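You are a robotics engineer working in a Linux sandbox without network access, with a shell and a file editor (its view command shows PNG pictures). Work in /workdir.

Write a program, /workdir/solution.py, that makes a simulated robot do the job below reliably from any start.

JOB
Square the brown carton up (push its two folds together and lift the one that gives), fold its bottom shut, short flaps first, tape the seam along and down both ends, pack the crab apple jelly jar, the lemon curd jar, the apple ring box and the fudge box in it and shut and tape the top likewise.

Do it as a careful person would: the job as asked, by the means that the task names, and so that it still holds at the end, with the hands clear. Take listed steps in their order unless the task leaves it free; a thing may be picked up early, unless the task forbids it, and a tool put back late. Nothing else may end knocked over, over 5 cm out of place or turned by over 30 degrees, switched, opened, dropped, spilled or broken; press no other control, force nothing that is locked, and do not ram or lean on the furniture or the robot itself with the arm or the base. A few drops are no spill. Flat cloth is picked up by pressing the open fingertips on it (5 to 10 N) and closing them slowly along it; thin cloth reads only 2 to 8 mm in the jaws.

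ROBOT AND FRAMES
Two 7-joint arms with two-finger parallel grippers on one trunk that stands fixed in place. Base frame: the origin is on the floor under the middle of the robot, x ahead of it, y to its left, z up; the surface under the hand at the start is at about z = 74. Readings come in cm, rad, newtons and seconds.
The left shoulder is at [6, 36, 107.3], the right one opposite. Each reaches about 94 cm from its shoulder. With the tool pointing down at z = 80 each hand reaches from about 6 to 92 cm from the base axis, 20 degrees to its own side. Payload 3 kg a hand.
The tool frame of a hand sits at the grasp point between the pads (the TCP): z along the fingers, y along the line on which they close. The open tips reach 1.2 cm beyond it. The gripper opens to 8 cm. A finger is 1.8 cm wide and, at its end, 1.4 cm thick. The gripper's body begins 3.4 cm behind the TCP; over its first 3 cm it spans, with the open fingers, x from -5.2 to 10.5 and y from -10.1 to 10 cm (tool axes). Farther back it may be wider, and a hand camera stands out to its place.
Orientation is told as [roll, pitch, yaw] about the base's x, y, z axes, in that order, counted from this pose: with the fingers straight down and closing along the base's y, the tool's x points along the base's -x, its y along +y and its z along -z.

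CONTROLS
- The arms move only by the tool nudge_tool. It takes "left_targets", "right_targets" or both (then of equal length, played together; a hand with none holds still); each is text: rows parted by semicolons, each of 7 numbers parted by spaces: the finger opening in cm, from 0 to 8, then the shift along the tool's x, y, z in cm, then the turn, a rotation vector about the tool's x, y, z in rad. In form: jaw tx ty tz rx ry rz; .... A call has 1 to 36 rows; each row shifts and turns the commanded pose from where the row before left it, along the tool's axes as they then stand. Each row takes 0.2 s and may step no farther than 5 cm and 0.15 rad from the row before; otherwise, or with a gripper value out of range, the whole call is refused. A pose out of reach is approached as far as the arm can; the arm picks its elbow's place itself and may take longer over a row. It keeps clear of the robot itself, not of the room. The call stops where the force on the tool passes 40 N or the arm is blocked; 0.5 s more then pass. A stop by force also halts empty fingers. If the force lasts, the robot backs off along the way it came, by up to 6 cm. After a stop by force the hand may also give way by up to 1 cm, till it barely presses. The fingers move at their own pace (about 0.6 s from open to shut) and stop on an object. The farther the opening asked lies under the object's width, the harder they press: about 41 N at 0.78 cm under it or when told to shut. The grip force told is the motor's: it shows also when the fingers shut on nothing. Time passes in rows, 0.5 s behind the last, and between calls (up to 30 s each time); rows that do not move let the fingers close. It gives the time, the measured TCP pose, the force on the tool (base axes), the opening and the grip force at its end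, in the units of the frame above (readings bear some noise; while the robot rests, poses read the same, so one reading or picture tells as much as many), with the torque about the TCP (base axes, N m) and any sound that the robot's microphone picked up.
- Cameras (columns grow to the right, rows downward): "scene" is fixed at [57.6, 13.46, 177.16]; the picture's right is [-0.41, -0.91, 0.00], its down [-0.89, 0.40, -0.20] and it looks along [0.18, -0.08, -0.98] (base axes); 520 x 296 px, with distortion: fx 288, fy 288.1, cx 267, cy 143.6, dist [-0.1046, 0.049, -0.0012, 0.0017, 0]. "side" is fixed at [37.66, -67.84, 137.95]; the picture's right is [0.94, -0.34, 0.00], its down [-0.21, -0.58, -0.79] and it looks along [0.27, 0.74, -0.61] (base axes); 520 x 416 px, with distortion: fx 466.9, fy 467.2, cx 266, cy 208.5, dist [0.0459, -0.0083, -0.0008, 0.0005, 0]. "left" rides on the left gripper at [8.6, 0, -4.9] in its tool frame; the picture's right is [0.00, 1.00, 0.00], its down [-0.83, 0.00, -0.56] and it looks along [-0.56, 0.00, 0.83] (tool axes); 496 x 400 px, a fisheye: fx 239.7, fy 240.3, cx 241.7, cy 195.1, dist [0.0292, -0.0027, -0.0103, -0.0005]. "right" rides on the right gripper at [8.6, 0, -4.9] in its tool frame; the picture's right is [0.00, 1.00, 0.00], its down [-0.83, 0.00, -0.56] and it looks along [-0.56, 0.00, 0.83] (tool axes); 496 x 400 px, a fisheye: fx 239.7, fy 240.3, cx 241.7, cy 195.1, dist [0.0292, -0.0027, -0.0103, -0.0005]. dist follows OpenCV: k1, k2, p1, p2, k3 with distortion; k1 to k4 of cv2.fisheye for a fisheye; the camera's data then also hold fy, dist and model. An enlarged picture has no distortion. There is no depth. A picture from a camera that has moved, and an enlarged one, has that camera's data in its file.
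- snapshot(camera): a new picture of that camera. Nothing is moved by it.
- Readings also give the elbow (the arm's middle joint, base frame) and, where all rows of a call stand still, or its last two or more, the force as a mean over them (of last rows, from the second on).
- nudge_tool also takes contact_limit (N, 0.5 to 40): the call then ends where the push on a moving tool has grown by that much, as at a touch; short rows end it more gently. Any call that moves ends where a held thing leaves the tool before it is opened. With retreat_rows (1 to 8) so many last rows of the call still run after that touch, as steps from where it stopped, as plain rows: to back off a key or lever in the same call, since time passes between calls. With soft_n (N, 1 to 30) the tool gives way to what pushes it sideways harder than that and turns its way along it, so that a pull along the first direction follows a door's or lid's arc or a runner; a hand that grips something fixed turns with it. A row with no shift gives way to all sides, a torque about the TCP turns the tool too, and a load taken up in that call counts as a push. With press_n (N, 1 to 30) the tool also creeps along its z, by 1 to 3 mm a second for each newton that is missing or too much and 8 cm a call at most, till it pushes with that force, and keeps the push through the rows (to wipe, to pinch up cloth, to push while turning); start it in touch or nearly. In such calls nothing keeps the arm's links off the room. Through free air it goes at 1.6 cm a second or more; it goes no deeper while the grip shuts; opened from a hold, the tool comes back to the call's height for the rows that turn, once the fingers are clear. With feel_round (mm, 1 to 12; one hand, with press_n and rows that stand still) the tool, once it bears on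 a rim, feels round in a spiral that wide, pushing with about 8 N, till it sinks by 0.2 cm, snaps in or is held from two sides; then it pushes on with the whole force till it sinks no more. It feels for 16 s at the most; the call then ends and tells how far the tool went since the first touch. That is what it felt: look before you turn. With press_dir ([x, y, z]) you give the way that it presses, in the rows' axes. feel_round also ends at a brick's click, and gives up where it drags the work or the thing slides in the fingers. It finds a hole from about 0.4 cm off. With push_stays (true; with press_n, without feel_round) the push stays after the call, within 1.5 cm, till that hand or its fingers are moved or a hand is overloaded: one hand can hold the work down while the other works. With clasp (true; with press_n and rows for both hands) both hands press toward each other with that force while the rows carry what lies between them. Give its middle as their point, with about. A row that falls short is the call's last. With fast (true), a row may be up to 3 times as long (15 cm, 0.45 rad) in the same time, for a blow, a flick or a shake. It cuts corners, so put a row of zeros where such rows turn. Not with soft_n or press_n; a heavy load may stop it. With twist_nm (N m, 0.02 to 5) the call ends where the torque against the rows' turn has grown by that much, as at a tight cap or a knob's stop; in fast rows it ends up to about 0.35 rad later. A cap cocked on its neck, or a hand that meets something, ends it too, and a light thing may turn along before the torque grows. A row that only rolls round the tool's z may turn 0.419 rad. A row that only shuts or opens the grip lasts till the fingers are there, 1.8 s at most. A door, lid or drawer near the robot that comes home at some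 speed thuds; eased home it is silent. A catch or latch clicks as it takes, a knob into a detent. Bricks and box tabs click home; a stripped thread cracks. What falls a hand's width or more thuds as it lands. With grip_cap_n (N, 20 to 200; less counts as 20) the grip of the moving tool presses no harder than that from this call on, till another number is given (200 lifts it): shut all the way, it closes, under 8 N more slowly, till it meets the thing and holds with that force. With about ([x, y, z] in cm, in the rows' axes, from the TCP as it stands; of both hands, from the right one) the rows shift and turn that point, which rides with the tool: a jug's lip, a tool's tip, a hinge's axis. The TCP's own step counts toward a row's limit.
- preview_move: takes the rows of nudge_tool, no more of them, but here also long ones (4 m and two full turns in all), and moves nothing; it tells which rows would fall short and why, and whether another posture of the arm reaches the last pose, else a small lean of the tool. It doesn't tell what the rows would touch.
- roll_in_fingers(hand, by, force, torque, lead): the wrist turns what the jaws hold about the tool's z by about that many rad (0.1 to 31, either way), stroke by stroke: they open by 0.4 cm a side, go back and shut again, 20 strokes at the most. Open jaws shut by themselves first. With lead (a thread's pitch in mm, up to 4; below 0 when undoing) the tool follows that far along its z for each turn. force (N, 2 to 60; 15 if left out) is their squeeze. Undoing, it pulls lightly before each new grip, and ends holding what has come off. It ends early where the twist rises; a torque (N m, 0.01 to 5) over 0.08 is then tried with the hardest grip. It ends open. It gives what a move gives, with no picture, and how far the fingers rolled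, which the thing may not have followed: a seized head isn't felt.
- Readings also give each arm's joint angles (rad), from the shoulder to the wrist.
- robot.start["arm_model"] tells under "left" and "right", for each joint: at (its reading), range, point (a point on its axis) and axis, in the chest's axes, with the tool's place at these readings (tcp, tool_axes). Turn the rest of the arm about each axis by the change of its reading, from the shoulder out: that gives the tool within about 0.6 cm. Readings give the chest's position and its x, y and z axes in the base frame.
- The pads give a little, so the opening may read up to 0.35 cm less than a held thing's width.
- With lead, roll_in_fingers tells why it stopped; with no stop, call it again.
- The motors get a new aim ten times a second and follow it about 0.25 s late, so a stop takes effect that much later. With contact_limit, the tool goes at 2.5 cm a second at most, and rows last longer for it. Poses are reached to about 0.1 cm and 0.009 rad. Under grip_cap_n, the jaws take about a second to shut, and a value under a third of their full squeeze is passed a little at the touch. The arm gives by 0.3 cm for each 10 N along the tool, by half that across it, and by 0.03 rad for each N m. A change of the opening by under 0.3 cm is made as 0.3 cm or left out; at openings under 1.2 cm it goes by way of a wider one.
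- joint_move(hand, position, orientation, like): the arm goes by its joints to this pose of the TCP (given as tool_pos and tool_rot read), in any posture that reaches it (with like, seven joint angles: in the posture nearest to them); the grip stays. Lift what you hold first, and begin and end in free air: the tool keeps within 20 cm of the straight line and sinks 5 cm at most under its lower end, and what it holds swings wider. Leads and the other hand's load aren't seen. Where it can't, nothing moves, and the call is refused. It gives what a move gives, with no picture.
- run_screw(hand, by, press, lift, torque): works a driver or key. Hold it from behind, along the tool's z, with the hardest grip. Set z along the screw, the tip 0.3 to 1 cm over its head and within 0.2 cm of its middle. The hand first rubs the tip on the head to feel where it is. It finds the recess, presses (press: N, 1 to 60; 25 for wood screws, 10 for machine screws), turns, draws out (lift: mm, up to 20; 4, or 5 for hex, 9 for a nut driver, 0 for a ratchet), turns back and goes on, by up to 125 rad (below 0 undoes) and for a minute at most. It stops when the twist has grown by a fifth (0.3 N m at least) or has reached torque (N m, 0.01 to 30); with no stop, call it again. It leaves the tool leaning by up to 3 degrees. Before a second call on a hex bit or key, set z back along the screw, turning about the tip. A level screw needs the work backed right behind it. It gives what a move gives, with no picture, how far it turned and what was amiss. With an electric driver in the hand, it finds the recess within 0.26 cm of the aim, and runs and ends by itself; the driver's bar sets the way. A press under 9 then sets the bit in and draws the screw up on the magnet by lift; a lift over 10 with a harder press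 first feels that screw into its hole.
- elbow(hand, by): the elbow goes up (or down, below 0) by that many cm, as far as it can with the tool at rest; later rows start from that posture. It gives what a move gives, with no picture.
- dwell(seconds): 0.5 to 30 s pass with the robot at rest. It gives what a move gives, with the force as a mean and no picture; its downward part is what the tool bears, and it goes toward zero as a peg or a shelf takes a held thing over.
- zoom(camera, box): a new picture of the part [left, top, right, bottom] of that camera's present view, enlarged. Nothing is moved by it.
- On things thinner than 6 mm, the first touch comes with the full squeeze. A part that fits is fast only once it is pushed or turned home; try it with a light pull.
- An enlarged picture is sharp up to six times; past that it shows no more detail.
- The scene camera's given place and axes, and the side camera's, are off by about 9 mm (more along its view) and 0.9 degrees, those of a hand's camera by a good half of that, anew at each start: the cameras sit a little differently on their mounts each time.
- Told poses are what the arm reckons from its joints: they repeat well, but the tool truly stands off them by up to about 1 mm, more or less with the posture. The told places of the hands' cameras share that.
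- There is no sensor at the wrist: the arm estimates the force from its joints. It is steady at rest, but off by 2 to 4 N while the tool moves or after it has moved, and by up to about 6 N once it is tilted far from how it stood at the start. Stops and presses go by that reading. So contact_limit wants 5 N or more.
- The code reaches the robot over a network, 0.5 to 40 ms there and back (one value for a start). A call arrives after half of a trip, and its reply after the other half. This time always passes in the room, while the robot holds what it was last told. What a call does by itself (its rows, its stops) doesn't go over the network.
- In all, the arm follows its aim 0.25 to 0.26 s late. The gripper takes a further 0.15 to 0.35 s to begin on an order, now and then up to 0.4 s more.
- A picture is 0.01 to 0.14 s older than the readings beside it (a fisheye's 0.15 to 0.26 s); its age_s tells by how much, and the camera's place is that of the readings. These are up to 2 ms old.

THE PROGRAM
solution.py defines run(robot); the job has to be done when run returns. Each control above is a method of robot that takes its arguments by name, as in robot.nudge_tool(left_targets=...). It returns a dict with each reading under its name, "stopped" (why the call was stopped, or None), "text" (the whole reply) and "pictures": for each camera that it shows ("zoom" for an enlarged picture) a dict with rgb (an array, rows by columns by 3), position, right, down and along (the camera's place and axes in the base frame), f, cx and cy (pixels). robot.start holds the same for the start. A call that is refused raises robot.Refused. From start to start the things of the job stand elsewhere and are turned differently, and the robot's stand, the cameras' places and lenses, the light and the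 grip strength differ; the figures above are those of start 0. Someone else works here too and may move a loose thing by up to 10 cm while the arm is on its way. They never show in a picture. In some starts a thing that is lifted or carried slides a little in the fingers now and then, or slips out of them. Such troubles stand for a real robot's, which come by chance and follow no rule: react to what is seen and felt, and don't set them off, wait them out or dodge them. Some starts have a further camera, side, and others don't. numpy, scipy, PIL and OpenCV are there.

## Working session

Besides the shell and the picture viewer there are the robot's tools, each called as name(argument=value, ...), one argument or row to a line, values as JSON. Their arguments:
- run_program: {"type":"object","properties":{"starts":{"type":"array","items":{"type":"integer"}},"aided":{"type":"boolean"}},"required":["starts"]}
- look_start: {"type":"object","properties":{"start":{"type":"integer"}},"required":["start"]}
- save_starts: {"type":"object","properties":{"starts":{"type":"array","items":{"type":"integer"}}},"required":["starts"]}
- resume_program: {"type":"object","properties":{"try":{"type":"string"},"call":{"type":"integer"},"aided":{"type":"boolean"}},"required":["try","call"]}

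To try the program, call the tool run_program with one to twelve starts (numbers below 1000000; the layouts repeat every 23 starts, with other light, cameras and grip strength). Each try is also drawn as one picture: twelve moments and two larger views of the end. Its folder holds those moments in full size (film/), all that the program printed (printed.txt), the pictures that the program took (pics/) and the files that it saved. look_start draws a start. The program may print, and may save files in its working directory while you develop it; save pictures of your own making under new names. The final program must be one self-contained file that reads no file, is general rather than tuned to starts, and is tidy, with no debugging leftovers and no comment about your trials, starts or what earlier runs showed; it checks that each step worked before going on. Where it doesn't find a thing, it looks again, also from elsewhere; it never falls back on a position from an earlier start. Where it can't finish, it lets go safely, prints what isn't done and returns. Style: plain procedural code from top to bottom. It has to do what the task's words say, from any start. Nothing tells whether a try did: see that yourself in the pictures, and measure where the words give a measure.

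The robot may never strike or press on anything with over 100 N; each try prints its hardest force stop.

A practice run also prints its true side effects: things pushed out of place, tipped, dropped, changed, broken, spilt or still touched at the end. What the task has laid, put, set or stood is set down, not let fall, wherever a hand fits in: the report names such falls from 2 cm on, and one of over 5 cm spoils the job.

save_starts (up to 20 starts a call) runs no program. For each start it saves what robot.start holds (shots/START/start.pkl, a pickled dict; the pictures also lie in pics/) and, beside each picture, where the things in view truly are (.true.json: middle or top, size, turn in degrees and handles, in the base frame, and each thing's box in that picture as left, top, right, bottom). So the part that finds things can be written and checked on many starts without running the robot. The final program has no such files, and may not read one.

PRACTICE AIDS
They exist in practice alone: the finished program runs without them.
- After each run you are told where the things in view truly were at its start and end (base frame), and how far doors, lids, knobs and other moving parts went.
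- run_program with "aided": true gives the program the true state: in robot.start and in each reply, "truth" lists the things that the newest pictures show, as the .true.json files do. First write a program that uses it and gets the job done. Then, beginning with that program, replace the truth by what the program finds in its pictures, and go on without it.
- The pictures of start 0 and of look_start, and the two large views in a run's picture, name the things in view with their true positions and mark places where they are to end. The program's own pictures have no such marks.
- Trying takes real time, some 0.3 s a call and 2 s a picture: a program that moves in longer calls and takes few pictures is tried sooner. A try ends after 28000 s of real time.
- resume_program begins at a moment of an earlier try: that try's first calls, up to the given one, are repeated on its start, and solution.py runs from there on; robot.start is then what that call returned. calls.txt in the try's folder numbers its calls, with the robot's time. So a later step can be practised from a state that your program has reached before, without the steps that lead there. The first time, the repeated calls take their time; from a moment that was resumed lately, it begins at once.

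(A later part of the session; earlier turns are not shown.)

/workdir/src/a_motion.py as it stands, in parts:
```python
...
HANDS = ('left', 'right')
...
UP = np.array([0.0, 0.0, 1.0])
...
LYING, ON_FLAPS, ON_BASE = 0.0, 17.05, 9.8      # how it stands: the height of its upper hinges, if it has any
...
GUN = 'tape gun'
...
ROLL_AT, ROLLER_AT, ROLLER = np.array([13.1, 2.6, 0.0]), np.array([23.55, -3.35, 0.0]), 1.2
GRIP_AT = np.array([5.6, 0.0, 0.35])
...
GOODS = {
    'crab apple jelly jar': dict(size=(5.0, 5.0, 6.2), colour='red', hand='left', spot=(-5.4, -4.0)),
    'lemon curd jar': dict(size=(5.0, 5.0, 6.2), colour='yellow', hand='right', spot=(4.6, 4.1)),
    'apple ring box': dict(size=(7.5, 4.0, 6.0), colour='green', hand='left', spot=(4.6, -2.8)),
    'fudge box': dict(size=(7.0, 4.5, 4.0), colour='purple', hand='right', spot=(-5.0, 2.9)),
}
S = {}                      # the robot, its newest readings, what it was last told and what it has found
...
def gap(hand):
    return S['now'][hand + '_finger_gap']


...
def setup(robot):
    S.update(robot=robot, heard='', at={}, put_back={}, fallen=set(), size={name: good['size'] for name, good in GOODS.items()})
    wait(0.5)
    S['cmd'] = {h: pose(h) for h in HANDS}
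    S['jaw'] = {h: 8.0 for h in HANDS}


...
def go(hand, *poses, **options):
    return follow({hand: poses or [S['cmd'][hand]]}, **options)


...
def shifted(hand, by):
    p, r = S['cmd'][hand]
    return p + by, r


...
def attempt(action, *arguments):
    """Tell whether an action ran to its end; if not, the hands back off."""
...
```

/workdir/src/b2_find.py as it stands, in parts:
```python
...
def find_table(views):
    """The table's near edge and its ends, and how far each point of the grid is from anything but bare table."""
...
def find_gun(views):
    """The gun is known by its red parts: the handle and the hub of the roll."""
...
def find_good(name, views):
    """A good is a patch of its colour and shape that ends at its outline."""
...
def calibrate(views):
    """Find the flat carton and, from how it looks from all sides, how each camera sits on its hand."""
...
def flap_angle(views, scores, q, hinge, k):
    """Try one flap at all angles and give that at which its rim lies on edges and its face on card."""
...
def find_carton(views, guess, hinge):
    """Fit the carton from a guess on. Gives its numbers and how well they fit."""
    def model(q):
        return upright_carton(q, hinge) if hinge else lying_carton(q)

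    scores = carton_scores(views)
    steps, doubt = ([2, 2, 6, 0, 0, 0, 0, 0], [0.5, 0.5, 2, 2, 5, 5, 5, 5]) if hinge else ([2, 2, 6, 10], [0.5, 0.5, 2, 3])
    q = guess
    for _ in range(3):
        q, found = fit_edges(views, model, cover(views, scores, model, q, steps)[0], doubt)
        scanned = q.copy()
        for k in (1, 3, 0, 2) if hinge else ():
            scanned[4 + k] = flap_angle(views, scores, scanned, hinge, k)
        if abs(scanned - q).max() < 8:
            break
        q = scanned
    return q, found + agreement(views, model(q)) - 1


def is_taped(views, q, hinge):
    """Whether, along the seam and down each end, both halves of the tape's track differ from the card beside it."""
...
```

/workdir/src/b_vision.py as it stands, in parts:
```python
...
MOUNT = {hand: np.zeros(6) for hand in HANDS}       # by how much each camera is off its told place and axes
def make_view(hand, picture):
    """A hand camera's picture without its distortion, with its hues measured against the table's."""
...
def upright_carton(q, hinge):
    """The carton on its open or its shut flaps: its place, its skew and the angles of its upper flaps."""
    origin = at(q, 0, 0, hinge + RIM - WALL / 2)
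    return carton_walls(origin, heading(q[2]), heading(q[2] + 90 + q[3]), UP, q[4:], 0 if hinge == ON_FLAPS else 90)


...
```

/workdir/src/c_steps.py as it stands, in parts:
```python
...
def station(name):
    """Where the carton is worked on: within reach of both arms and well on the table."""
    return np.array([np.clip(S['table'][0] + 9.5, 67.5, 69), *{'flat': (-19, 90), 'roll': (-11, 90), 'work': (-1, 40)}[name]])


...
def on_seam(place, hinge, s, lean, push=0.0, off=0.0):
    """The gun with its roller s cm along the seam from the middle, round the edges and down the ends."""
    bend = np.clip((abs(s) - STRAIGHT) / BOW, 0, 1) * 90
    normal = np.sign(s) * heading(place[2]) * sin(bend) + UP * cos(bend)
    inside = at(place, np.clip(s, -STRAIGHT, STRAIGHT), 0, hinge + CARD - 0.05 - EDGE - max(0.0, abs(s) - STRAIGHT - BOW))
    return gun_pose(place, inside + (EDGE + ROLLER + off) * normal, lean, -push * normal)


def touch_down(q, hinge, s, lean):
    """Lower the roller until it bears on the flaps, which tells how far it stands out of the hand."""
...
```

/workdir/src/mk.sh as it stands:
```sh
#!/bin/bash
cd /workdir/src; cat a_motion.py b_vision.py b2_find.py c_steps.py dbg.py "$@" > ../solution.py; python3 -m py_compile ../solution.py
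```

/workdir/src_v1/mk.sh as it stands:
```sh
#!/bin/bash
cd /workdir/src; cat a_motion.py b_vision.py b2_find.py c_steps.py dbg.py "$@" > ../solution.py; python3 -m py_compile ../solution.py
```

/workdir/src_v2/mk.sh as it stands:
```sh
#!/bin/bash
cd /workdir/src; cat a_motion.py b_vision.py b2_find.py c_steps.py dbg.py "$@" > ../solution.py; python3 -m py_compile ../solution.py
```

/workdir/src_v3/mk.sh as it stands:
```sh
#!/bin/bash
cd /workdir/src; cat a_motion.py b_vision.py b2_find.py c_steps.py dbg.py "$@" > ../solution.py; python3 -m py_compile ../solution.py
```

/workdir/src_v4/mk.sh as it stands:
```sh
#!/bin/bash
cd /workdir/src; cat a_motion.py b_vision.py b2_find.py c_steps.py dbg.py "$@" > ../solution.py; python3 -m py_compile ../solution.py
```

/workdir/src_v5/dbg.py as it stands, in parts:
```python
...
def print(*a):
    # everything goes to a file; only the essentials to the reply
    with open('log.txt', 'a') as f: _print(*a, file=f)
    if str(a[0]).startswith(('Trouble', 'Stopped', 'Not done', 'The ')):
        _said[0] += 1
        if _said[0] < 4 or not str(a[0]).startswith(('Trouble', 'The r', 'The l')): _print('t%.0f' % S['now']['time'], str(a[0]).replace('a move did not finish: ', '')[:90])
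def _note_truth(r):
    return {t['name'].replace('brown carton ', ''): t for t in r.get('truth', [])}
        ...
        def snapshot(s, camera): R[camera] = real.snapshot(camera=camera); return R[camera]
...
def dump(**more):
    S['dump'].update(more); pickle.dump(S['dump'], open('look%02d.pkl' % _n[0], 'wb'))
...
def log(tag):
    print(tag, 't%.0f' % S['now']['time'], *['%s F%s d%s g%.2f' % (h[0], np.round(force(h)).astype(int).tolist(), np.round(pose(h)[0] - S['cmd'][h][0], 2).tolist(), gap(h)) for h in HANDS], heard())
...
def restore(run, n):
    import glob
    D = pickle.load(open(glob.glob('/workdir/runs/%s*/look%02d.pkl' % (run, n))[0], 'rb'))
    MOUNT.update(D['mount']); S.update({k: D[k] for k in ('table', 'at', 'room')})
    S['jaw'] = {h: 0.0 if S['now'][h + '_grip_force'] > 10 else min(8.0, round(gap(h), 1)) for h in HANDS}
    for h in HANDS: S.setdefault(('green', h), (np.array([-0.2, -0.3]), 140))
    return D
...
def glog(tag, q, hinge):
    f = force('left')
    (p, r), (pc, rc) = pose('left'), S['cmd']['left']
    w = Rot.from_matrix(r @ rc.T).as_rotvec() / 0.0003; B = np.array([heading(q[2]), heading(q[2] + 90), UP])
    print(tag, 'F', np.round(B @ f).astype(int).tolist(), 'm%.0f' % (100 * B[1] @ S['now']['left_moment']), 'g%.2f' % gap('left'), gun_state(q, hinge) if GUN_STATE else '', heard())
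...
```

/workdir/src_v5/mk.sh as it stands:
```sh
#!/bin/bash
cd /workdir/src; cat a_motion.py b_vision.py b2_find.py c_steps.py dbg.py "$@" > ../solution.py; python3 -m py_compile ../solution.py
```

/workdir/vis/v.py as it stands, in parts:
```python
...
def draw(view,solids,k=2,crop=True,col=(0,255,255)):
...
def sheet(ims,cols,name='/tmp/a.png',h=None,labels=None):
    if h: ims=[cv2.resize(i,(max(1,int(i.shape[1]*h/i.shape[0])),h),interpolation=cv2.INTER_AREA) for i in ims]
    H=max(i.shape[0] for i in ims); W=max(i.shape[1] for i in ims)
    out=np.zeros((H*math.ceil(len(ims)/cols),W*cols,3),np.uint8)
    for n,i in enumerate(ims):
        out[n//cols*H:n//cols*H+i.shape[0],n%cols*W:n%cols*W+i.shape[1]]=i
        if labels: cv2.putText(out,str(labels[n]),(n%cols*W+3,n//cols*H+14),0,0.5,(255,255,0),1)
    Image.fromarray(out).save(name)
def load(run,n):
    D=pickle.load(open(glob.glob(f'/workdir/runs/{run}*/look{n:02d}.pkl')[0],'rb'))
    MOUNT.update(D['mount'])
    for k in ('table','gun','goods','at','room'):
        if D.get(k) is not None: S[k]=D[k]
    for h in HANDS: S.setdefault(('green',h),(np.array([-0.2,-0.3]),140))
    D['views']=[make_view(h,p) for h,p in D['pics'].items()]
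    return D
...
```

```bash
cd /workdir; grep -v "^look\|side" runs/089_start204/log.txt | cut -c1-170 | sed -n '1,200p' | grep -n -E "Trouble|touch|tack|steady|  at |cut|tape|fetch|picked|put |packed" | cut -c1-150; grep "lay_strip" runs/089_start204/joints.txt | sed -E 's/ l \[[^]]*\]//; s/ r \[.*//' | tail -22
```

```text
4:picked crab apple jelly jar t28 l F[0, 0, -1] d[-0.08, 0.02, -0.05] g4.91 r F[2, 0, 2] d[0.02, -0.02, -0.05] g8.00 
5:put crab apple jelly jar None [-0.01 -0.05  0.07] t35 l F[0, 0, 0] d[-0.01, -0.05, -0.03] g4.91 r F[0, 0, 2] d[0.01, -0.02, -0.02] g8.00 
9:Trouble: a move did not finish: stopped in row 2 (right hand): the held thing left the tool; the commanded pose is now the measured one
11:picked lemon curd jar t78 l F[0, 1, 0] d[0.07, -0.04, -0.01] g8.00 r F[0, 0, -2] d[-0.0, 0.01, 0.05] g4.91 
12:put lemon curd jar None [-0.05  0.09  0.11] t85 l F[1, 0, 1] d[0.04, -0.02, -0.01] g8.00 r F[0, -1, -1] d[-0.05, 0.09, 0.01] g4.91 
15:picked fudge box t98 l F[0, 0, 0] d[0.05, -0.03, -0.02] g8.00 r F[2, 0, -2] d[-0.03, 0.03, 0.0] g4.37 
16:put fudge box None [-0.12  0.05  0.14] t106 l F[0, 1, 1] d[0.04, -0.03, 0.0] g8.00 r F[2, -1, 1] d[-0.12, 0.05, 0.04] g4.37 
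19:picked apple ring box t119 l F[1, 0, 1] d[-0.03, 0.0, -0.03] g3.94 r F[0, 0, 1] d[-0.12, 0.06, 0.03] g5.46 
20:put apple ring box None [ 0.1  -0.04  0.1 ] t127 l F[1, 0, 1] d[0.1, -0.04, 0.0] g3.94 r F[1, 0, 0] d[-0.13, 0.06, 0.04] g5.46 
34:Trouble: a move did not finish: stopped in row 5 (left hand): the held thing left the tool; the commanded pose is now the measured one
35:fetch left room 6.5 stretch 0.0
42:touch [18.07432814 -3.35       -0.35      ] t562 l F[2, 0, 4] d[-0.0, 0.07, 0.12] g2.18 r F[1, 0, 8] d[-0.14, 0.04, 0.24] g4.49  rip
43:tack t566 l F[0, 0, 8] d[-0.03, -0.04, 0.27] g2.18 r F[2, 1, 8] d[-0.15, 0.05, 0.24] g4.49  rip, rip
45:steady -16 58 t574 l F[2, 1, -3] d[-0.04, -0.04, -0.15] g2.18 r F[-1, 0, 12] d[-0.14, 0.05, 0.37] g8.00 
46:  at -17.0 F [-6, -1, -3] m112 g2.22   rip
47:  at -15.7 F [-6, 0, -5] m128 g2.22  
48:  at -14.4 F [-6, -1, -3] m126 g2.22  
49:  at 12.0 F [4, -1, -2] m-48 g2.18   rip, rip, rip rip, rip, rip, rip, rip rip, rip
50:  at 13.8 F [9, -2, -2] m-111 g2.18   rip
51:  at 15.1 F [9, -2, -2] m-111 g2.18   rip
52:  at 16.4 F [9, -2, -2] m-117 g2.18   rip
53:  at 17.6 F [9, -2, -2] m-114 g2.18  
54:cut F [5, -2, -2] m-58 g2.22   snap
56:touch [17.9836223 -3.35      -0.35     ] t694 l F[2, 2, 5] d[-0.04, 0.06, 0.43] g2.18 r F[1, -1, 10] d[0.02, 0.01, 0.25] g4.52  rip
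57:tack t697 l F[0, -1, 5] d[-0.09, -0.04, 0.34] g2.18 r F[3, 0, 10] d[0.01, 0.01, 0.26] g4.52  rip, rip
59:steady -16 58 t706 l F[2, -1, -3] d[-0.1, 0.01, 0.1] g2.18 r F[-5, -3, 16] d[0.01, -0.07, 0.58] g8.00 
60:  at -17.0 F [-5, -1, -4] m124 g2.22   rip
61:  at -15.7 F [-6, -1, -5] m112 g2.22  
62:  at -14.4 F [-5, -1, -4] m112 g2.22   rip
63:  at 12.0 F [4, -2, -1] m-68 g2.22   rip, rip rip, rip, rip, rip, rip rip, rip, rip
64:  at 13.8 F [9, -2, -3] m-127 g2.22  
65:  at 15.1 F [10, -3, -2] m-132 g2.22   rip
66:  at 16.4 F [8, 0, -1] m-124 g2.22  
67:  at 17.6 F [9, -2, -2] m-122 g2.22   rip
68:cut F [4, -2, -3] m-59 g2.22   snap
69:tape 0.72 [0.2  0.89]
74:picked crab apple jelly jar t930 l F[2, -1, 0] d[-0.18, 0.02, -0.07] g4.91 r F[0, 0, 1] d[0.04, -0.01, -0.04] g4.06 
75:put crab apple jelly jar None [-0.03  0.02  0.15] t942 l F[1, 0, 0] d[-0.03, 0.02, 0.05] g4.91 r F[-1, -1, 2] d[0.03, -0.02, -0.05] g4.06 
76:packed crab apple jelly jar 0.419882947804276
78:Trouble: the lemon curd jar is not between the fingers
79:packed lemon curd jar 0.0014146494812951901
82:Trouble: a move did not finish: stopped in row 2 (right hand): the held thing left the tool; the commanded pose is now the measured one
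83:packed lemon curd jar 0.0
85:picked lemon curd jar t1061 l F[1, 0, 1] d[0.03, -0.01, 0.04] g8.00 r F[0, 1, -2] d[-0.01, -0.05, 0.0] g4.91 
86:put lemon curd jar None [-0.21  0.04  0.15] t1074 l F[1, 0, 1] d[0.01, -0.02, 0.05] g8.00 r F[1, -2, 0] d[-0.21, 0.04, 0.05] g4.91 
87:packed lemon curd jar 0.5766551992009765
89:picked apple ring box t1100 l F[1, 0, 0] d[0.04, -0.04, 0.01] g3.94 r F[1, 2, 0] d[-0.02, 0.01, 0.01] g6.01 
90:put apple ring box None [-0.05 -0.11  0.22] t1113 l F[0, 1, 4] d[-0.05, -0.11, 0.12] g3.94 r F[1, 0, 1] d[-0.06, 0.0, 0.02] g6.01 
91:packed apple ring box 0.841838035350102
93:picked fudge box t1139 l F[0, 0, 0] d[0.0, 0.01, -0.02] g5.03 r F[1, 0, -2] d[0.04, -0.01, 0.14] g4.33 
94:put fudge box None [-0.14 -0.04  1.41] t1151 l F[0, 0, 1] d[-0.02, 0.02, -0.01] g5.03 r F[-1, -1, 5] d[-0.14, -0.04, 0.11] g4.33 
95:packed fudge box 0.986261310968881
101:touch [17.79332762 -3.35       -0.35      ] t1335 l F[2, 1, 4] d[-0.04, 0.02, 0.26] g2.18 r F[2, 2, 8] d[0.01, 0.05, 0.11] g4.52  rip
102:tack t1338 l F[1, -1, 7] d[-0.14, -0.09, 0.29] g2.18 r F[2, 2, 8] d[-0.0, 0.05, 0.1] g4.52  rip, rip
104:steady -16 58 t1348 l F[1, 1, -3] d[-0.15, -0.05, -0.03] g2.18 r F[-6, -2, 16] d[-0.02, -0.01, 0.41] g7.96 
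105:  at -17.0 F [-3, -2, -4] m112 g2.18   rip snap, rip
106:  at -15.7 F [-4, -2, -4] m110 g2.22  
107:  at -14.4 F [-4, -1, -4] m105 g2.22  
108:  at 12.0 F [5, -1, -2] m-74 g2.18   rip, rip, rip rip, rip, rip, rip rip, rip, rip, rip
109:  at 13.8 F [11, -3, -3] m-125 g2.18  
110:  at 15.1 F [11, -1, -2] m-130 g2.18   rip
111:  at 16.4 F [10, 0, -2] m-134 g2.18   rip
112:  at 17.6 F [11, -1, -2] m-116 g2.18   snap, rip
113:cut F [5, -2, -3] m-82 g2.22   rip, snap
114:tape 0.71 [0.16 0.68]
115:The carton is packed and taped.
t745 roll<lay_strip<tape p[85.3, 14.8, 99.4] F[8, 4, -1] g2.22/44
t747 lay_strip<tape<seal p[82.2, 12.0, 102.3] F[4, 1, -3] g2.22/44
t750 lay_strip<tape<seal p[84.2, 13.9, 122.3] F[1, 0, -3] g2.22/44
t751 lay_strip<tape<seal p[84.2, 13.8, 122.3] F[2, 0, -3] g2.22/44
t1346 travel<lay_strip<tape p[79.9, 8.4, 114.2] F[1, 0, -2] g2.18/44
t1347 bear_down<lay_strip<tape p[79.8, 8.4, 114.2] F[1, 0, -3] g2.18/45
t1348 bear_down<lay_strip<tape p[79.8, 8.4, 114.2] F[1, 0, -2] g2.18/44
t1352 lay_strip<tape<seal p[51.0, -14.5, 95.0] F[1, 0, -3] g2.18/44
t1354 lay_strip<tape<seal p[52.6, -13.3, 95.4] F[-3, -3, -2] g2.18/44
t1355 roll<lay_strip<tape p[52.6, -13.3, 96.0] F[-1, -3, -3] g2.18/44
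t1356 roll<lay_strip<tape p[52.6, -13.3, 97.2] F[-1, -4, -3] g2.22/44
t1357 roll<lay_strip<tape p[52.7, -13.2, 98.6] F[-2, -3, -3] g2.22/44
t1365 roll<lay_strip<tape p[70.6, 1.1, 101.1] F[1, 0, 5] g2.18/44
t1372 roll<lay_strip<tape p[70.9, 1.4, 103.3] F[1, 0, 8] g2.18/44
t1379 roll<lay_strip<tape p[79.0, 8.0, 102.0] F[4, 2, -1] g2.18/44
t1383 roll<lay_strip<tape p[87.1, 14.6, 95.3] F[10, 4, -3] g2.18/44
t1384 roll<lay_strip<tape p[87.1, 14.6, 94.0] F[8, 6, -2] g2.18/44
t1385 roll<lay_strip<tape p[87.1, 14.6, 92.7] F[8, 6, -1] g2.18/44
t1386 roll<lay_strip<tape p[87.0, 14.6, 91.5] F[9, 6, -2] g2.18/44
t1389 lay_strip<tape<seal p[83.8, 12.0, 94.4] F[5, 1, -3] g2.22/44
t1392 lay_strip<tape<seal p[86.0, 13.4, 114.7] F[3, 0, -3] g2.22/44
t1393 lay_strip<tape<seal p[86.0, 13.5, 114.6] F[1, 0, -2] g2.22/44
```

```bash
cd /workdir && sed -n '/Trouble.*row 5/,/^tape/p' runs/089_start204/log.txt | grep -v "^  at\|^   side" | cut -c1-230
```

```text
Trouble: a move did not finish: stopped in row 5 (left hand): the held thing left the tool; the commanded pose is now the measured one
look 23 t433 fallen gun H [74.4, 29.7, 3.0] yaw/pitch/roll [23, 0, 0] | true H [74.2, 29.5, 2.9] yaw/pitch/roll [23, 0, 0] 
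look 24 t441 upright [67.0, -1.5, 40.1, -2.3, 89.2, 52.5, 86.5, 52.0] err [0.2, -0.1, -0.4, 0.4, 0.5, -0.5, -2.2, -0.8] [0.67, 0.67] 
fetch left room 6.5 stretch 0.0
end grip t458 l F[1, 0, 1] d[-0.03, 0.06, -0.0] g2.22 r F[0, 0, 0] d[0.0, 0.01, 0.0] g6.47 
hanging F [2, 1, -4] m26 g2.18  
tilted F [1, 0, 6] m-12 g2.18  
  stopped t478 stopped in row 7 (left hand): the force on the tool changed by as much as was asked; the commanded pose now lies on the row's line, as far along as the tool got
laid F [0, -1, 2] m15 g2.18  
look 27 t493 fallen gun H [74.6, 40.2, 3.0] yaw/pitch/roll [0, 0, 0] | true H [74.4, 40.0, 2.9] yaw/pitch/roll [-1, 0, 0] 
look 28 t510 gun [74.5, 39.9, 0.0] err [0.1, -0.1, 1.0]  
look 29 t522 upright [67.0, -1.5, 40.2, -2.2, 88.9, 52.5, 86.5, 52.0] err [0.2, -0.0, -0.4, 0.5, 0.2, -0.5, -2.2, -0.8] [0.68, 0.67] 
look 30 t536 gun [74.5, 39.9, -0.4] err [0.1, -0.1, 0.6]  
holder t552 l F[-1, -1, 6] d[-0.17, 0.09, 0.04] g2.18 r F[1, 1, 11] d[-0.14, 0.03, 0.32] g4.45 
touch [18.07432814 -3.35       -0.35      ] t562 l F[2, 0, 4] d[-0.0, 0.07, 0.12] g2.18 r F[1, 0, 8] d[-0.14, 0.04, 0.24] g4.49  rip
tack t566 l F[0, 0, 8] d[-0.03, -0.04, 0.27] g2.18 r F[2, 1, 8] d[-0.15, 0.05, 0.24] g4.49  rip, rip
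let go t569 l F[2, 1, -3] d[-0.0, -0.05, -0.18] g2.18 r F[0, 0, 0] d[-0.18, 0.05, -0.12] g4.52  snap
steady -16 58 t574 l F[2, 1, -3] d[-0.04, -0.04, -0.15] g2.18 r F[-1, 0, 12] d[-0.14, 0.05, 0.37] g8.00 
cut F [5, -2, -2] m-58 g2.22   snap
look 31 t640 gun [74.6, 39.9, 0.4] err [0.1, 0.0, 0.4]  
look 32 t652 upright [66.9, -1.6, 40.5, -2.2, 85.4, 88.1, -31.1, 87.0] err [0.2, 0.0, -0.1, -0.3, -4.5, -2.1, -121.0, -3.2] [0.58, 0.59] 
look 33 t668 gun [74.6, 39.9, 0.5] err [0.1, -0.0, 0.5]  
holder t682 l F[1, -1, 5] d[-0.03, -0.05, 0.08] g2.18 r F[4, 0, 8] d[-0.0, -0.01, 0.26] g4.52 
touch [17.9836223 -3.35      -0.35     ] t694 l F[2, 2, 5] d[-0.04, 0.06, 0.43] g2.18 r F[1, -1, 10] d[0.02, 0.01, 0.25] g4.52  rip
tack t697 l F[0, -1, 5] d[-0.09, -0.04, 0.34] g2.18 r F[3, 0, 10] d[0.01, 0.01, 0.26] g4.52  rip, rip
let go t701 l F[2, -1, -4] d[-0.05, 0.07, 0.04] g2.18 r F[2, 1, 0] d[-0.09, -0.07, -0.17] g4.52  snap
steady -16 58 t706 l F[2, -1, -3] d[-0.1, 0.01, 0.1] g2.18 r F[-5, -3, 16] d[0.01, -0.07, 0.58] g8.00 
cut F [4, -2, -3] m-59 g2.22   snap
look 34 t773 gun [74.8, 39.7, 1.2] err [0.1, 0.0, 0.2]  
look 35 t784 upright [66.7, -1.6, 41.2, -2.1, 89.2, 88.2, 89.6, 86.9] err [0.2, -0.0, -0.1, 0.0, -0.7, -2.0, -0.3, -3.3] [0.62, 0.56] 
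tape 0.72 [0.2  0.89]
```

```bash
cd /workdir && python3 - <<'P'
import glob,re
# for the unaided batch: when the long calls of the strip ran (count of taping passes)
for d in sorted(glob.glob('runs/088_*')):
    C=[l.split() for l in open(d+'/calls.txt')]
    t=[float(c[1]) for c in C]
    dt=[b-a for a,b in zip(t,t[1:])]
    hits=[round(t[i]) for i in range(len(dt)-2) if 7.5<dt[i]<8.1 and 6.3<dt[i+1]<7.0 and C[i+1][3]=='nudge_tool']
    print(d[-3:],t[-1],hits)
P
```

```text
200 1294.9 [531, 664, 1229]
201 1046.9 []
202 1167.4 [409, 544, 1100]
203 1104.6 []
204 1201.2 [400]
205 1029.3 [408]
206 1179.9 []
207 1147.2 [387, 934]
208 1036.4 [410]
209 260.8 []
210 1025.3 [412]
211 1263.5 [410, 1195]
```

```bash
cd /workdir && cat vis/v.py | head -40; cat runs/088_start202/pics/$(ls runs/088_start202/pics | grep json | head -3 | tail -1); ls runs/088_start202/pics | grep png | tr '\n' ' '; grep -n snapshot runs/088_start202/calls.txt | awk '{printf "%s ", $2}'
```

```text
import sys, pickle, json, glob, time
src=''.join(open('/workdir/src/'+f).read() for f in ('a_motion.py','b_vision.py'))
import os
for f in ('b2_find.py','c_steps.py'):
    if os.path.exists('/workdir/src/'+f): src+=open('/workdir/src/'+f).read()
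exec(compile(src,'sol','exec'))
from PIL import Image
S['fallen']=set(); S['size']={n:g['size'] for n,g in GOODS.items()}
np.set_printoptions(precision=2,suppress=True,linewidth=170)
def shot(s):
    st=pickle.load(open(f'/workdir/shots/{s}/start.pkl','rb'))
    T={}
    for f in glob.glob(f'/workdir/shots/{s}/pics/*.true.json'):
        for t in json.load(open(f))['things']: T[t['name'].replace('brown carton ','')]=t
    for h in HANDS: MOUNT[h][:]=0
    return [make_view(h,st['pictures'][h]) for h in HANDS],T
def flat_truth(T):
    if 'back wall' in T and 'left wall' in T:
        b,l=np.array(T['back wall']['centre']),np.array(T['left wall']['centre'])
        yaw=bearing(l-b); return np.array([*((b+l)/2-1.5*heading(yaw))[:2],yaw,2.0])
def draw(view,solids,k=2,crop=True,col=(0,255,255)):
    im=cv2.resize(np.clip(view['rgb'],0,255).astype(np.uint8),None,fx=k,fy=k,interpolation=cv2.INTER_CUBIC)
    if not solids: return im
    c=np.vstack([s.reshape(-1,3) for s in solids]); a,b,t=edge_points(view,solids)
    px=(project(view,c[a]*(1-t)+c[b]*t)+0.5)*k-0.5
    for p in px: cv2.circle(im,tuple(np.int32(p*8)),5,col,-1,cv2.LINE_AA,3)
    if crop and len(px):
        lo=np.maximum(px.min(0)-25,0).astype(int); hi=(px.max(0)+25).astype(int); im=im[lo[1]:hi[1],lo[0]:hi[0]]
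    return im
def sheet(ims,cols,name='/tmp/a.png',h=None,labels=None):
    if h: ims=[cv2.resize(i,(max(1,int(i.shape[1]*h/i.shape[0])),h),interpolation=cv2.INTER_AREA) for i in ims]
    H=max(i.shape[0] for i in ims); W=max(i.shape[1] for i in ims)
    out=np.zeros((H*math.ceil(len(ims)/cols),W*cols,3),np.uint8)
    for n,i in enumerate(ims):
        out[n//cols*H:n//cols*H+i.shape[0],n%cols*W:n%cols*W+i.shape[1]]=i
        if labels: cv2.putText(out,str(labels[n]),(n%cols*W+3,n//cols*H+14),0,0.5,(255,255,0),1)
    Image.fromarray(out).save(name)
def load(run,n):
    D=pickle.load(open(glob.glob(f'/workdir/runs/{run}*/look{n:02d}.pkl')[0],'rb'))
    MOUNT.update(D['mount'])
{"position": [73.42, -73.09, 143.66], "right": [0.987, 0.1605, 0.0], "down": [0.1018, -0.6259, -0.7732], "along": [-0.1241, 0.7632, -0.6341], "f": 305.6, "cx": 267.0, "cy": 143.6, "fy": 305.6, "dist": [-0.1046, 0.049, -0.0012, 0.0017, 0], "model": "radial", "age_s": 0.078}000_left.png 000_right.png 000_scene.png 000_side.png 004_left.png 005_right.png 009_left.png 010_right.png 013_left.png 014_right.png 018_right.png 033_left.png 048_right.png 063_left.png 078_left.png 079_right.png 089_left.png 090_right.png 108_left.png 109_right.png 127_left.png 128_right.png 143_left.png 144_right.png 157_left.png 158_right.png 177_left.png 178_right.png 186_left.png 236_left.png 241_left.png 242_right.png 249_left.png 298_left.png 303_left.png 304_right.png 313_left.png 314_right.png 330_left.png 331_right.png 345_left.png 346_right.png 360_left.png 361_right.png 366_left.png 379_left.png 382_left.png 383_right.png 388_right.png 401_right.png 404_left.png 405_right.png 410_left.png 423_left.png 426_left.png 427_right.png 432_right.png 444_right.png 448_left.png 449_right.png 460_left.png 461_right.png 472_left.png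 473_right.png 490_left.png 491_right.png 498_left.png 546_left.png 551_left.png 552_right.png 4.0 4.1 8.2 8.3 11.3 11.4 23.1 44.0 65.4 86.2 107.2 107.3 123.3 123.4 163.7 163.7 204.6 204.7 234.0 234.1 275.6 275.7 330.5 330.6 350.8 458.0 470.6 470.6 486.1 594.5 607.2 607.2 623.4 623.5 669.5 669.6 698.1 698.1 734.8 734.9 745.8 770.3 774.7 774.8 784.7 809.7 814.2 814.3 825.7 851.3 854.9 855.0 864.9 888.5 893.1 893.2 921.5 921.6 963.0 963.1 1021.7 1021.8 1041.5 1150.3 1162.6 1162.7 
```

```bash
cd /workdir/vis && cat > rp.py <<'P'
# replay helpers for runs of the clean build (only pics/)
exec(open('/workdir/vis/v.py').read())
def pics(run):
    fs=sorted(glob.glob(f'/workdir/runs/{run}/pics/*.png'),key=lambda f:int(os.path.basename(f).split('_')[0]))
    return [(int(os.path.basename(f).split('_')[0]),os.path.basename(f)[:-4].split('_')[1],f) for f in fs if not os.path.basename(f).startswith('000')]
def view_of(e):
    p=json.load(open(e[2][:-4]+'.json')); p['rgb']=np.array(Image.open(e[2]).convert('RGB')); return make_view(e[1],p)
def begin(run):
    P=pics(run); S['at']={}; S['fallen']=set(); S['size']={n:g['size'] for n,g in GOODS.items()}
    for h in HANDS: MOUNT[h]=np.zeros(6)
    views=[view_of(e) for e in P[:6]]; find_table(views); flat,m=calibrate(views); find_table(views)
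    for name in (GUN,*GOODS): S['at'][name]=find_gun(views) if name==GUN else find_good(name,views)
    return P
def pairs(P):
    return [(a,b) for a,b in zip(P,P[1:]) if a[1]=='left' and b[1]=='right' and b[0]==a[0]+1]
def after_tape(P):
    # pairs that follow two single left pictures far apart in calls
    return [(P[i],P[i+1]) for i in range(2,len(P)-1) if P[i][1]=='left' and P[i+1][1]=='right' and P[i+1][0]==P[i][0]+1 and P[i-1][1]=='left' and P[i-2][1]=='left' and P[i-1][0]-P[i-2][0]>35]
P
cat > t40.py <<'P'
exec(open('rp.py').read())
ims=[];lab=[]
for s in sys.argv[1:]:
    P=begin('088_start'+s)
    A=after_tape(P)
    for n,(a,b) in enumerate(A):
        hinge=ON_FLAPS if n<len(A)-1 else ON_BASE
        views=[view_of(a),view_of(b)]
        q,m=max((find_carton(views,np.array([*station('work'),-2 if hinge==ON_FLAPS else 2,88,k,88,k],float),hinge) for k in (90,45)),key=lambda f:f[1])
        print(s,a[0],np.round(q,1),round(m,2),end=' '); is_taped(views,q,hinge)
        if len(A)>2 and n<2:
            ims+=[draw(v,upright_carton(q,hinge)) for v in views]; lab+=[f'{s} {a[0]}']*2
sheet(ims,4,h=330,labels=lab)
P
python3 t40.py 200 201 202 203 205 206 208 210 211
```

```text
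200 226 [ 67.   -1.   40.2  -3.   86.1  86.8 -30.7  85.2] 0.61 tape 0.75 [0.21 0.85]
200 285 [ 66.9  -1.   40.9  -2.7  86.   86.7 -29.8  85. ] 0.61 tape 0.75 [0.19 0.81]
200 343 [66.8 -1.  41.7 -2.8 88.1 88.5 87.7 86.6] 0.66 tape 0.76 [0.19 0.82]
200 589 [68.3 -1.  39.   2.1 87.2 87.6 87.6 88.4] 0.69 tape 0.73 [0.16 0.65]
201 250 [67.4 -0.8 38.5 -2.7 87.2 87.9 87.8 87.2] 0.57 tape 0.74 [0.2  0.91]
201 508 [68.6 -0.4 40.9  1.9 87.5 88.5 87.7 90. ] 0.63 tape 0.72 [0.21 0.84]
202 241 [67.3 -0.8 38.6 -2.5 87.1 87.7 87.8 87.4] 0.57 tape 0.4 [0.2  0.92]
202 303 [67.1 -0.7 39.5 -2.6 87.2 87.1 87.9 86.5] 0.54 tape 0.74 [0.2  0.93]
202 551 [67.3 -0.7 39.5  2.  87.3 86.3 87.6 87.5] 0.66 tape 0.72 [0.22 0.71]
203 233 [67.4 -0.7 39.  -2.8 87.6 89.6 87.6 86.3] 0.59 tape 0.74 [0.21 0.88]
203 527 [68.8 -0.2 39.7  2.1 87.3 87.7 88.  88.3] 0.67 tape 0.73 [0.18 0.66]
205 243 [67.5 -1.  39.8 -2.3 87.3 87.6 87.8 87. ] 0.62 tape 0.74 [0.21 0.89]
205 493 [67.6 -1.5 38.1  2.3 87.5 88.4 88.1 89.3] 0.65 tape 0.75 [0.2  0.68]
206 247 [ 67.5  -0.9  38.7  -2.5  85.6  87.9 -30.4  87.2] 0.6 tape 0.76 [0.24 0.83]
206 307 [67.4 -0.9 39.  -2.5 87.1 87.8 87.7 86.9] 0.65 tape 0.77 [0.23 0.77]
206 553 [68.2 -1.  37.9  2.1 87.3 88.3 88.  89.4] 0.67 tape 0.76 [0.25 0.59]
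208 239 [67.3 -0.9 39.3 -2.7 87.3 88.3 87.5 87.4] 0.61 tape 0.76 [0.21 0.88]
208 489 [68.4 -0.4 41.2  1.8 87.4 89.4 88.  89.3] 0.63 tape 0.75 [0.23 0.84]
210 242 [67.4 -1.  38.9 -2.5 87.4 88.2 87.7 87.5] 0.6 tape 0.75 [0.19 0.93]
210 490 [68.7 -0.6 40.5  2.3 85.3 88.9 88.1 89.8] 0.61 tape 0.72 [0.21 0.69]
211 239 [67.5 -1.1 38.6 -2.6 87.3 87.9 87.6 86.4] 0.58 tape 0.72 [0.2  0.92]
211 617 [68.2 -1.  38.6  2.3 87.2 87.8 87.9 89.1] 0.65 tape 0.73 [0.19 0.75]
```

```bash
cd /workdir && python3 - <<'P'
import glob,re
import numpy as np
n=0
for f in sorted(glob.glob('runs/0[78]*/log.txt')+glob.glob('runs/069*/log.txt')):
    for l in open(f):
        m=re.match(r'look (\d+) t\d+ upright (\[.*?\]) err (\[.*?\])',l)
        if m:
            n+=1
            q,e=np.array(eval(m[2])),np.array(eval(m[3]))
            if abs(e[4:]).max()>9 or abs(e[:2]).max()>0.7 or abs(e[2])>2.5: print(f[5:17],m[1],q.round().astype(int),e.round(1))
print(n)
P
```

```text
077_start130 38 [68  0 42 -2 85 87 72 46] [  0.1  -0.   -0.2  -0.1  -4.5  -3.3 -17.3  -0.8]
079_start130 11 [67 -8 60 -1 74 52 87 52] [  0.1   0.    0.1   0.2 -13.9  -1.   -1.2  -1.2]
080_start137 13 [67 -1 36 -2 88 52 79 52] [ 0.1 -0.1  0.2 -0.2 -0.7 -0.6 -9.7 -0.4]
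089_start204 32 [ 67  -2  40  -2  85  88 -31  87] [ 2.00e-01  0.00e+00 -1.00e-01 -3.00e-01 -4.50e+00 -2.10e+00 -1.21e+02
 -3.20e+00]
508
```

```bash
cd /workdir/src && python3 - <<'P'
s=open('b2_find.py').read()
a='''        for k in (1, 3, 0, 2) if hinge else ():
            scanned[4 + k] = flap_angle(views, scores, scanned, hinge, k)
'''
b='''        for k in (1, 3, 0, 2) if hinge else ():
            hidden = k in (0, 2) and min(scanned[[5, 7, 4 + k]]) > 75
            if not hidden:
                scanned[4 + k] = flap_angle(views, scores, scanned, hinge, k)
'''
assert a in s
open('b2_find.py','w').write(s.replace(a,b))
P
cd ../vis; python3 t40.py 200 206 | cut -c1-100; cat > t41.py <<'P'
exec(open('rp.py').read())
P=begin('088_start204')
ims=[np.array(Image.open(e[2]).convert('RGB')) for e in P if e[0] in (568,571,574,581,620,621)]
sheet(ims,3)
P
python3 t41.py
```

```text
200 226 [67.1 -1.  40.2 -2.8 87.4 89.2 87.7 85.5] 0.64 tape 0.75 [0.21 0.85]
200 285 [66.9 -1.  40.9 -2.7 87.6 88.8 87.7 86. ] 0.63 tape 0.75 [0.19 0.81]
200 343 [66.8 -1.  41.7 -2.8 88.1 88.5 87.7 86.6] 0.66 tape 0.76 [0.19 0.82]
200 589 [68.3 -1.  39.   2.1 87.2 87.6 87.6 88.4] 0.69 tape 0.73 [0.16 0.65]
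206 247 [67.5 -0.9 38.6 -2.5 87.1 87.9 87.8 87.3] 0.64 tape 0.76 [0.23 0.83]
206 307 [67.4 -0.9 39.  -2.5 87.1 87.8 87.7 86.9] 0.65 tape 0.77 [0.23 0.77]
206 553 [68.2 -1.  37.9  2.1 87.3 88.3 88.  89.4] 0.67 tape 0.76 [0.25 0.59]
```

View /tmp/a.png

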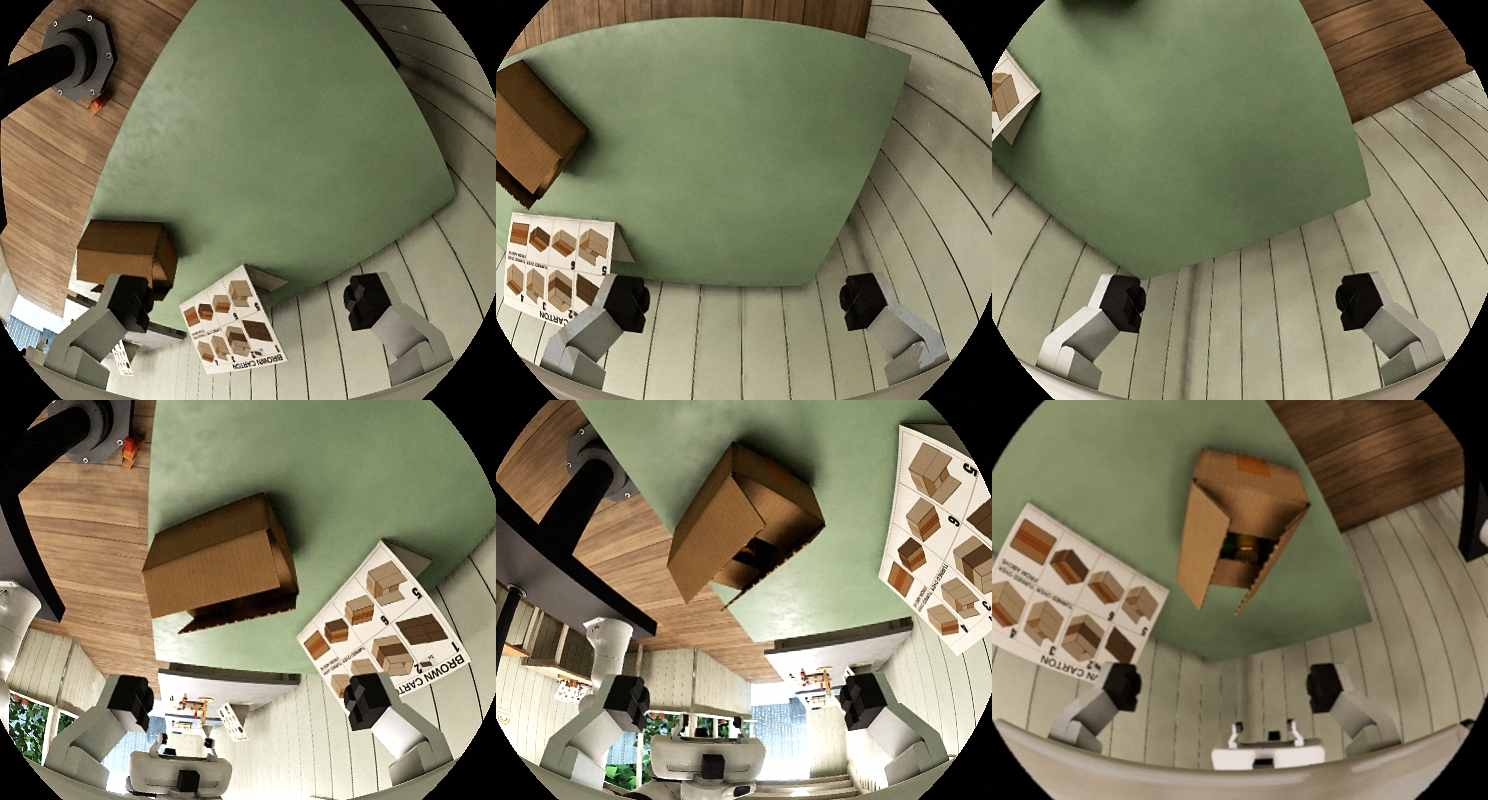

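```bash
cd /workdir/vis && cat > mkstate.py <<'P'
# mkstate.py RUN PIC : writes RUN/look99.pkl (for restore) with the carton as seen in the pair from PIC
exec(open('rp.py').read())
run,pic=sys.argv[1],int(sys.argv[2]); hinge=float(sys.argv[3]); guess=eval(sys.argv[4])
P=begin(run)
views=[view_of(e) for e in P if e[0] in (pic,pic+1)]
q,m=find_carton(views,np.array(guess,float),hinge); print(np.round(q,1),m,S['at'],S['table'])
pickle.dump(dict(mount=dict(MOUNT),table=S['table'],at=S['at'],room=S['room'],found=q),open(f'/workdir/runs/{run}/look99.pkl','wb'))
P
python3 mkstate.py 088_start204 524 9.8 "[68,-1,40,2,88,40,88,40]"
cd ../src; cat > t20.py <<'P'


def run(robot):
    global GUN_STATE
    setup(robot); D = restore('088_start204', 99)
    q, hinge = D['found'], ON_BASE
    S['carton'] = q
    GUN_STATE = True
    S['roller'], S['gun gap'] = ROLLER_AT - GRIP_AT, gap('left')
    log('resumed'); glog('state', q, hinge)
    for c in ('right', 'scene', 'side'):
        try: r = robot.snapshot(camera=c)
        except Exception: continue
        print({k: v.get('now') for k, v in _note_truth(r).items() if 'top flap' in k})
    touch_down(q, hinge, 3, 20); glog('touched', q, hinge)
    go('left', *[on_seam(q, hinge, s, np.interp(s, [3, 5], [20, 35]), 12) for s in np.arange(3.5, 7.6, 0.5)], turn=0.05)
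    glog('tack', q, hinge)
    go('left', shifted('left', 13 * UP), step=1.5)
    go('right', shifted('right', 2 * UP), shifted('right', 8 * UP), step=2)
    glog('let go', q, hinge)
    r = robot.snapshot(camera='right'); print({k: v.get('now') for k, v in _note_truth(r).items() if 'top flap' in k})
    attempt(lay_strip, q, hinge)
    r = robot.snapshot(camera='right'); print({k: v.get('now') for k, v in _note_truth(r).items() if 'top flap' in k})
P
./mk.sh t20.py
```

```text
[68.2 -1.3 38.2  2.6 88.7 38.4 88.7 39.9] 0.6817206682657251 {'tape gun': array([73.26, 40.36, -1.47]), 'crab apple jelly jar': array([60.63, 26.15,  0.  ]), 'lemon curd jar': array([ 68.28, -21.42,  -0.  ]), 'apple ring box': array([82.08, 26.85, 38.5 ]), 'fudge box': array([ 79.18, -28.41,  -8.02])} (np.float64(54.0), np.float64(-68.0), np.float64(68.0))
```

resume_program(
  try="088_start204",
  call=487,
  aided=true,
)

```text
start 204: the program ran to its end; ended at 1127 s after 36 calls; force stops 1, the hardest at 40 N; side effects: parcel gun is still touched; picture: runs/090_start204/film.png
truly, at the start (base frame, cm): brown carton middle [64.9, 7.7, 74.2], turned -92.0 degrees; crab apple jelly jar middle [60.5, 26.0, 77.1], turned -101.0 degrees; brown carton inside top [60.6, 7.8, 81.8], turned -92.0 degrees; lemon curd jar middle [68.3, -21.3, 77.1], turned 118.0 degrees; apple ring box middle [81.8, 26.7, 77.0], turned -143.0 degrees; fudge box middle [79.1, -28.1, 76.0], turned -11.0 degrees; brown carton right bottom flap middle [56.1, -10.1, 74.4], turned to -0.0 degrees (shut 90.0, open 0.0); brown carton back bottom flap middle [55.8, -7.1, 75.1], turned to 0.0 degrees (shut 90.0, open 0.0); brown carton right wall middle [64.4, -10.3, 74.4], turned to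 2.0 degrees (shut 90.0, open 0.0); brown carton back wall middle [64.5, -7.3, 75.1], turned to 178.0 degrees (shut 90.0, open 0.0); brown carton left bottom flap middle [56.7, 10.9, 74.8], turned to 0.0 degrees (shut 90.0, open 0.0); brown carton back top flap middle [73.1, -7.5, 75.1], turned to 0.0 degrees (shut 90.0, open 0.0); brown carton front bottom flap middle [56.2, 7.9, 74.2], turned to 0.0 degrees (shut 90.0, open 0.0); brown carton left wall middle [64.9, 10.7, 74.8], turned to 2.0 degrees (shut 90.0, open 0.0); brown carton left top flap middle [73.2, 10.5, 74.8], turned to 0.0 degrees (shut 90.0, open 0.0); brown carton front top flap middle [73.5, 7.4, 74.2], turned to 0.0 degrees (shut 90.0, open 0.0)
truly, at the end (base frame, cm): brown carton middle [73.0, -7.1, 79.0], turned -142.0 degrees; red tape gun middle [68.3, -3.9, 101.7], turned 42.0 degrees; brown carton front top flap middle [71.0, -4.5, 85.9], turned to 57.3 degrees (shut 90.0, open 0.0); brown carton back top flap middle [64.5, 2.7, 86.8], turned to 39.2 degrees (shut 90.0, open 0.0); brown carton right top flap middle [62.5, -5.4, 83.5], turned to 88.4 degrees (shut 90.0, open 0.0); brown carton left top flap middle [73.5, 2.9, 83.5], turned to 88.8 degrees (shut 90.0, open 0.0); brown carton right wall middle [59.6, -7.8, 79.0], turned to 87.5 degrees (shut 90.0, open 0.0); brown carton left wall middle [76.4, 5.4, 79.0], turned to 87.5 degrees (shut 90.0, open 0.0); brown carton back wall middle [63.0, 4.6, 79.0], turned to 92.5 degrees (shut 90.0, open 0.0); carton leaflet middle [107.1, -11.1, 87.3], turned -89.0 degrees
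truly, parts that move: brown carton right bottom flap turns from 90 (shut) to 0 (open) degrees: -0 at the start, -0 to 115.6 on the way, 89.7 at the end; brown carton back bottom flap turns from 90 (shut) to 0 (open) degrees: 0 at the start, -1.5 to 90.3 on the way, 90 at the end; brown carton right wall turns from 90 (shut) to 0 (open) degrees: 2 at the start, 2 to 135 on the way, 87.5 at the end; brown carton back wall turns from 90 (shut) to 0 (open) degrees: 178 at the start, 45 to 178 on the way, 92.5 at the end; brown carton left bottom flap turns from 90 (shut) to 0 (open) degrees: 0 at the start, 0 to 113.3 on the way, 89.7 at the end; brown carton back top flap turns from 90 (shut) to 0 (open) degrees: 0 at the start, -124.6 to 90 on the way, 39.2 at the end; brown carton front bottom flap turns from 90 (shut) to 0 (open) degrees: 0 at the start, -0.6 to 90.4 on the way, 90 at the end; brown carton left wall turns from 90 (shut) to 0 (open) degrees: 2 at the start, 2 to 135 on the way, 87.5 at the end
t1123 Trouble: stopped in row 11 (left hand): the force on the tool passed its limit at 40 N (th
```

```bash
cd /workdir; cut -c1-200 runs/090_start204/log.txt; ls runs/090_start204/pics | grep png | tail -30 | tr '\n' ' '
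```

```text
resumed t1078 l F[2, 1, -2] d[0.0, 0.0, 0.0] g2.15 r F[2, 0, 9] d[0.0, 0.0, 0.0] g4.45 
state F [2, 0, -2] m-9 g2.15 H[-0.2, 0.0, -1.7] twist -0.8 tilt -9.4 roller 3.73 -5.43 5.81 
{'right top flap': 89.7, 'back top flap': 89.1, 'front top flap': 89.0, 'left top flap': 89.7}
{'right top flap': 89.7, 'back top flap': 89.1, 'front top flap': 89.0, 'left top flap': 89.7}
{'right top flap': 89.7, 'back top flap': 89.1, 'front top flap': 89.0, 'left top flap': 89.7}
touch [17.48763878 -3.35       -0.35      ] t1084 l F[2, 1, 7] d[-0.0, 0.03, 0.35] g2.15 r F[3, 0, 7] d[0.0, 0.0, -0.1] g4.45 
touched F [2, -1, 7] m4 g2.15 H[-0.3, 0.1, -1.8] twist -1.1 tilt -8.1 roller 3.45 -5.14 1.48 
tack F [2, -1, 3] m50 g2.15 H[-0.2, -0.1, -1.6] twist 0.9 tilt -9.3 roller 7.50 -5.55 1.45 
let go F [2, -2, -3] m-20 g2.15 H[-0.3, -0.0, -2.1] twist 0.1 tilt -5.5 roller 7.81 -4.46 13.91 
{'right top flap': 88.4, 'back top flap': 39.3, 'front top flap': 39.6, 'left top flap': 88.4}
steady -16 58 t1095 l F[2, 1, -2] d[-0.02, -0.1, 0.04] g2.15 r F[-4, 2, 17] d[-0.17, 0.15, 0.34] g8.00 
  at -17.0 F [-2, -1, -4] m74 g2.15 H[-0.0, -0.3, -2.9] twist 2.4 tilt 3.2 roller -11.91 -1.61 -4.78 
  at -15.7 F [-2, 0, -4] m37 g2.15 H[0.1, -0.4, -2.9] twist 3.2 tilt 3.6 roller -12.10 -1.46 -3.54 
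  at -14.4 F [-2, -2, -3] m67 g2.15 H[0.1, -0.3, -2.9] twist 2.5 tilt 3.3 roller -11.85 -1.53 -2.18 
  stopped t1123 stopped in row 11 (left hand): the force on the tool passed its limit at 40 N (the readings are from after the stop); the commanded pose is now the measured one
Trouble: a move did not finish: stopped in row 11 (left hand): the force on the tool passed its limit at 40 N (the readings are from after the stop); the commanded pose is now the measured one
{'front top flap': 57.3, 'back top flap': 39.2, 'right top flap': 88.4, 'left top flap': 88.8}
544_left.png 545_right.png 546_scene.png 547_side.png 555_left.png 557_left.png 560_left.png 561_right.png 567_left.png 569_left.png 571_left.png 578_right.png 
```

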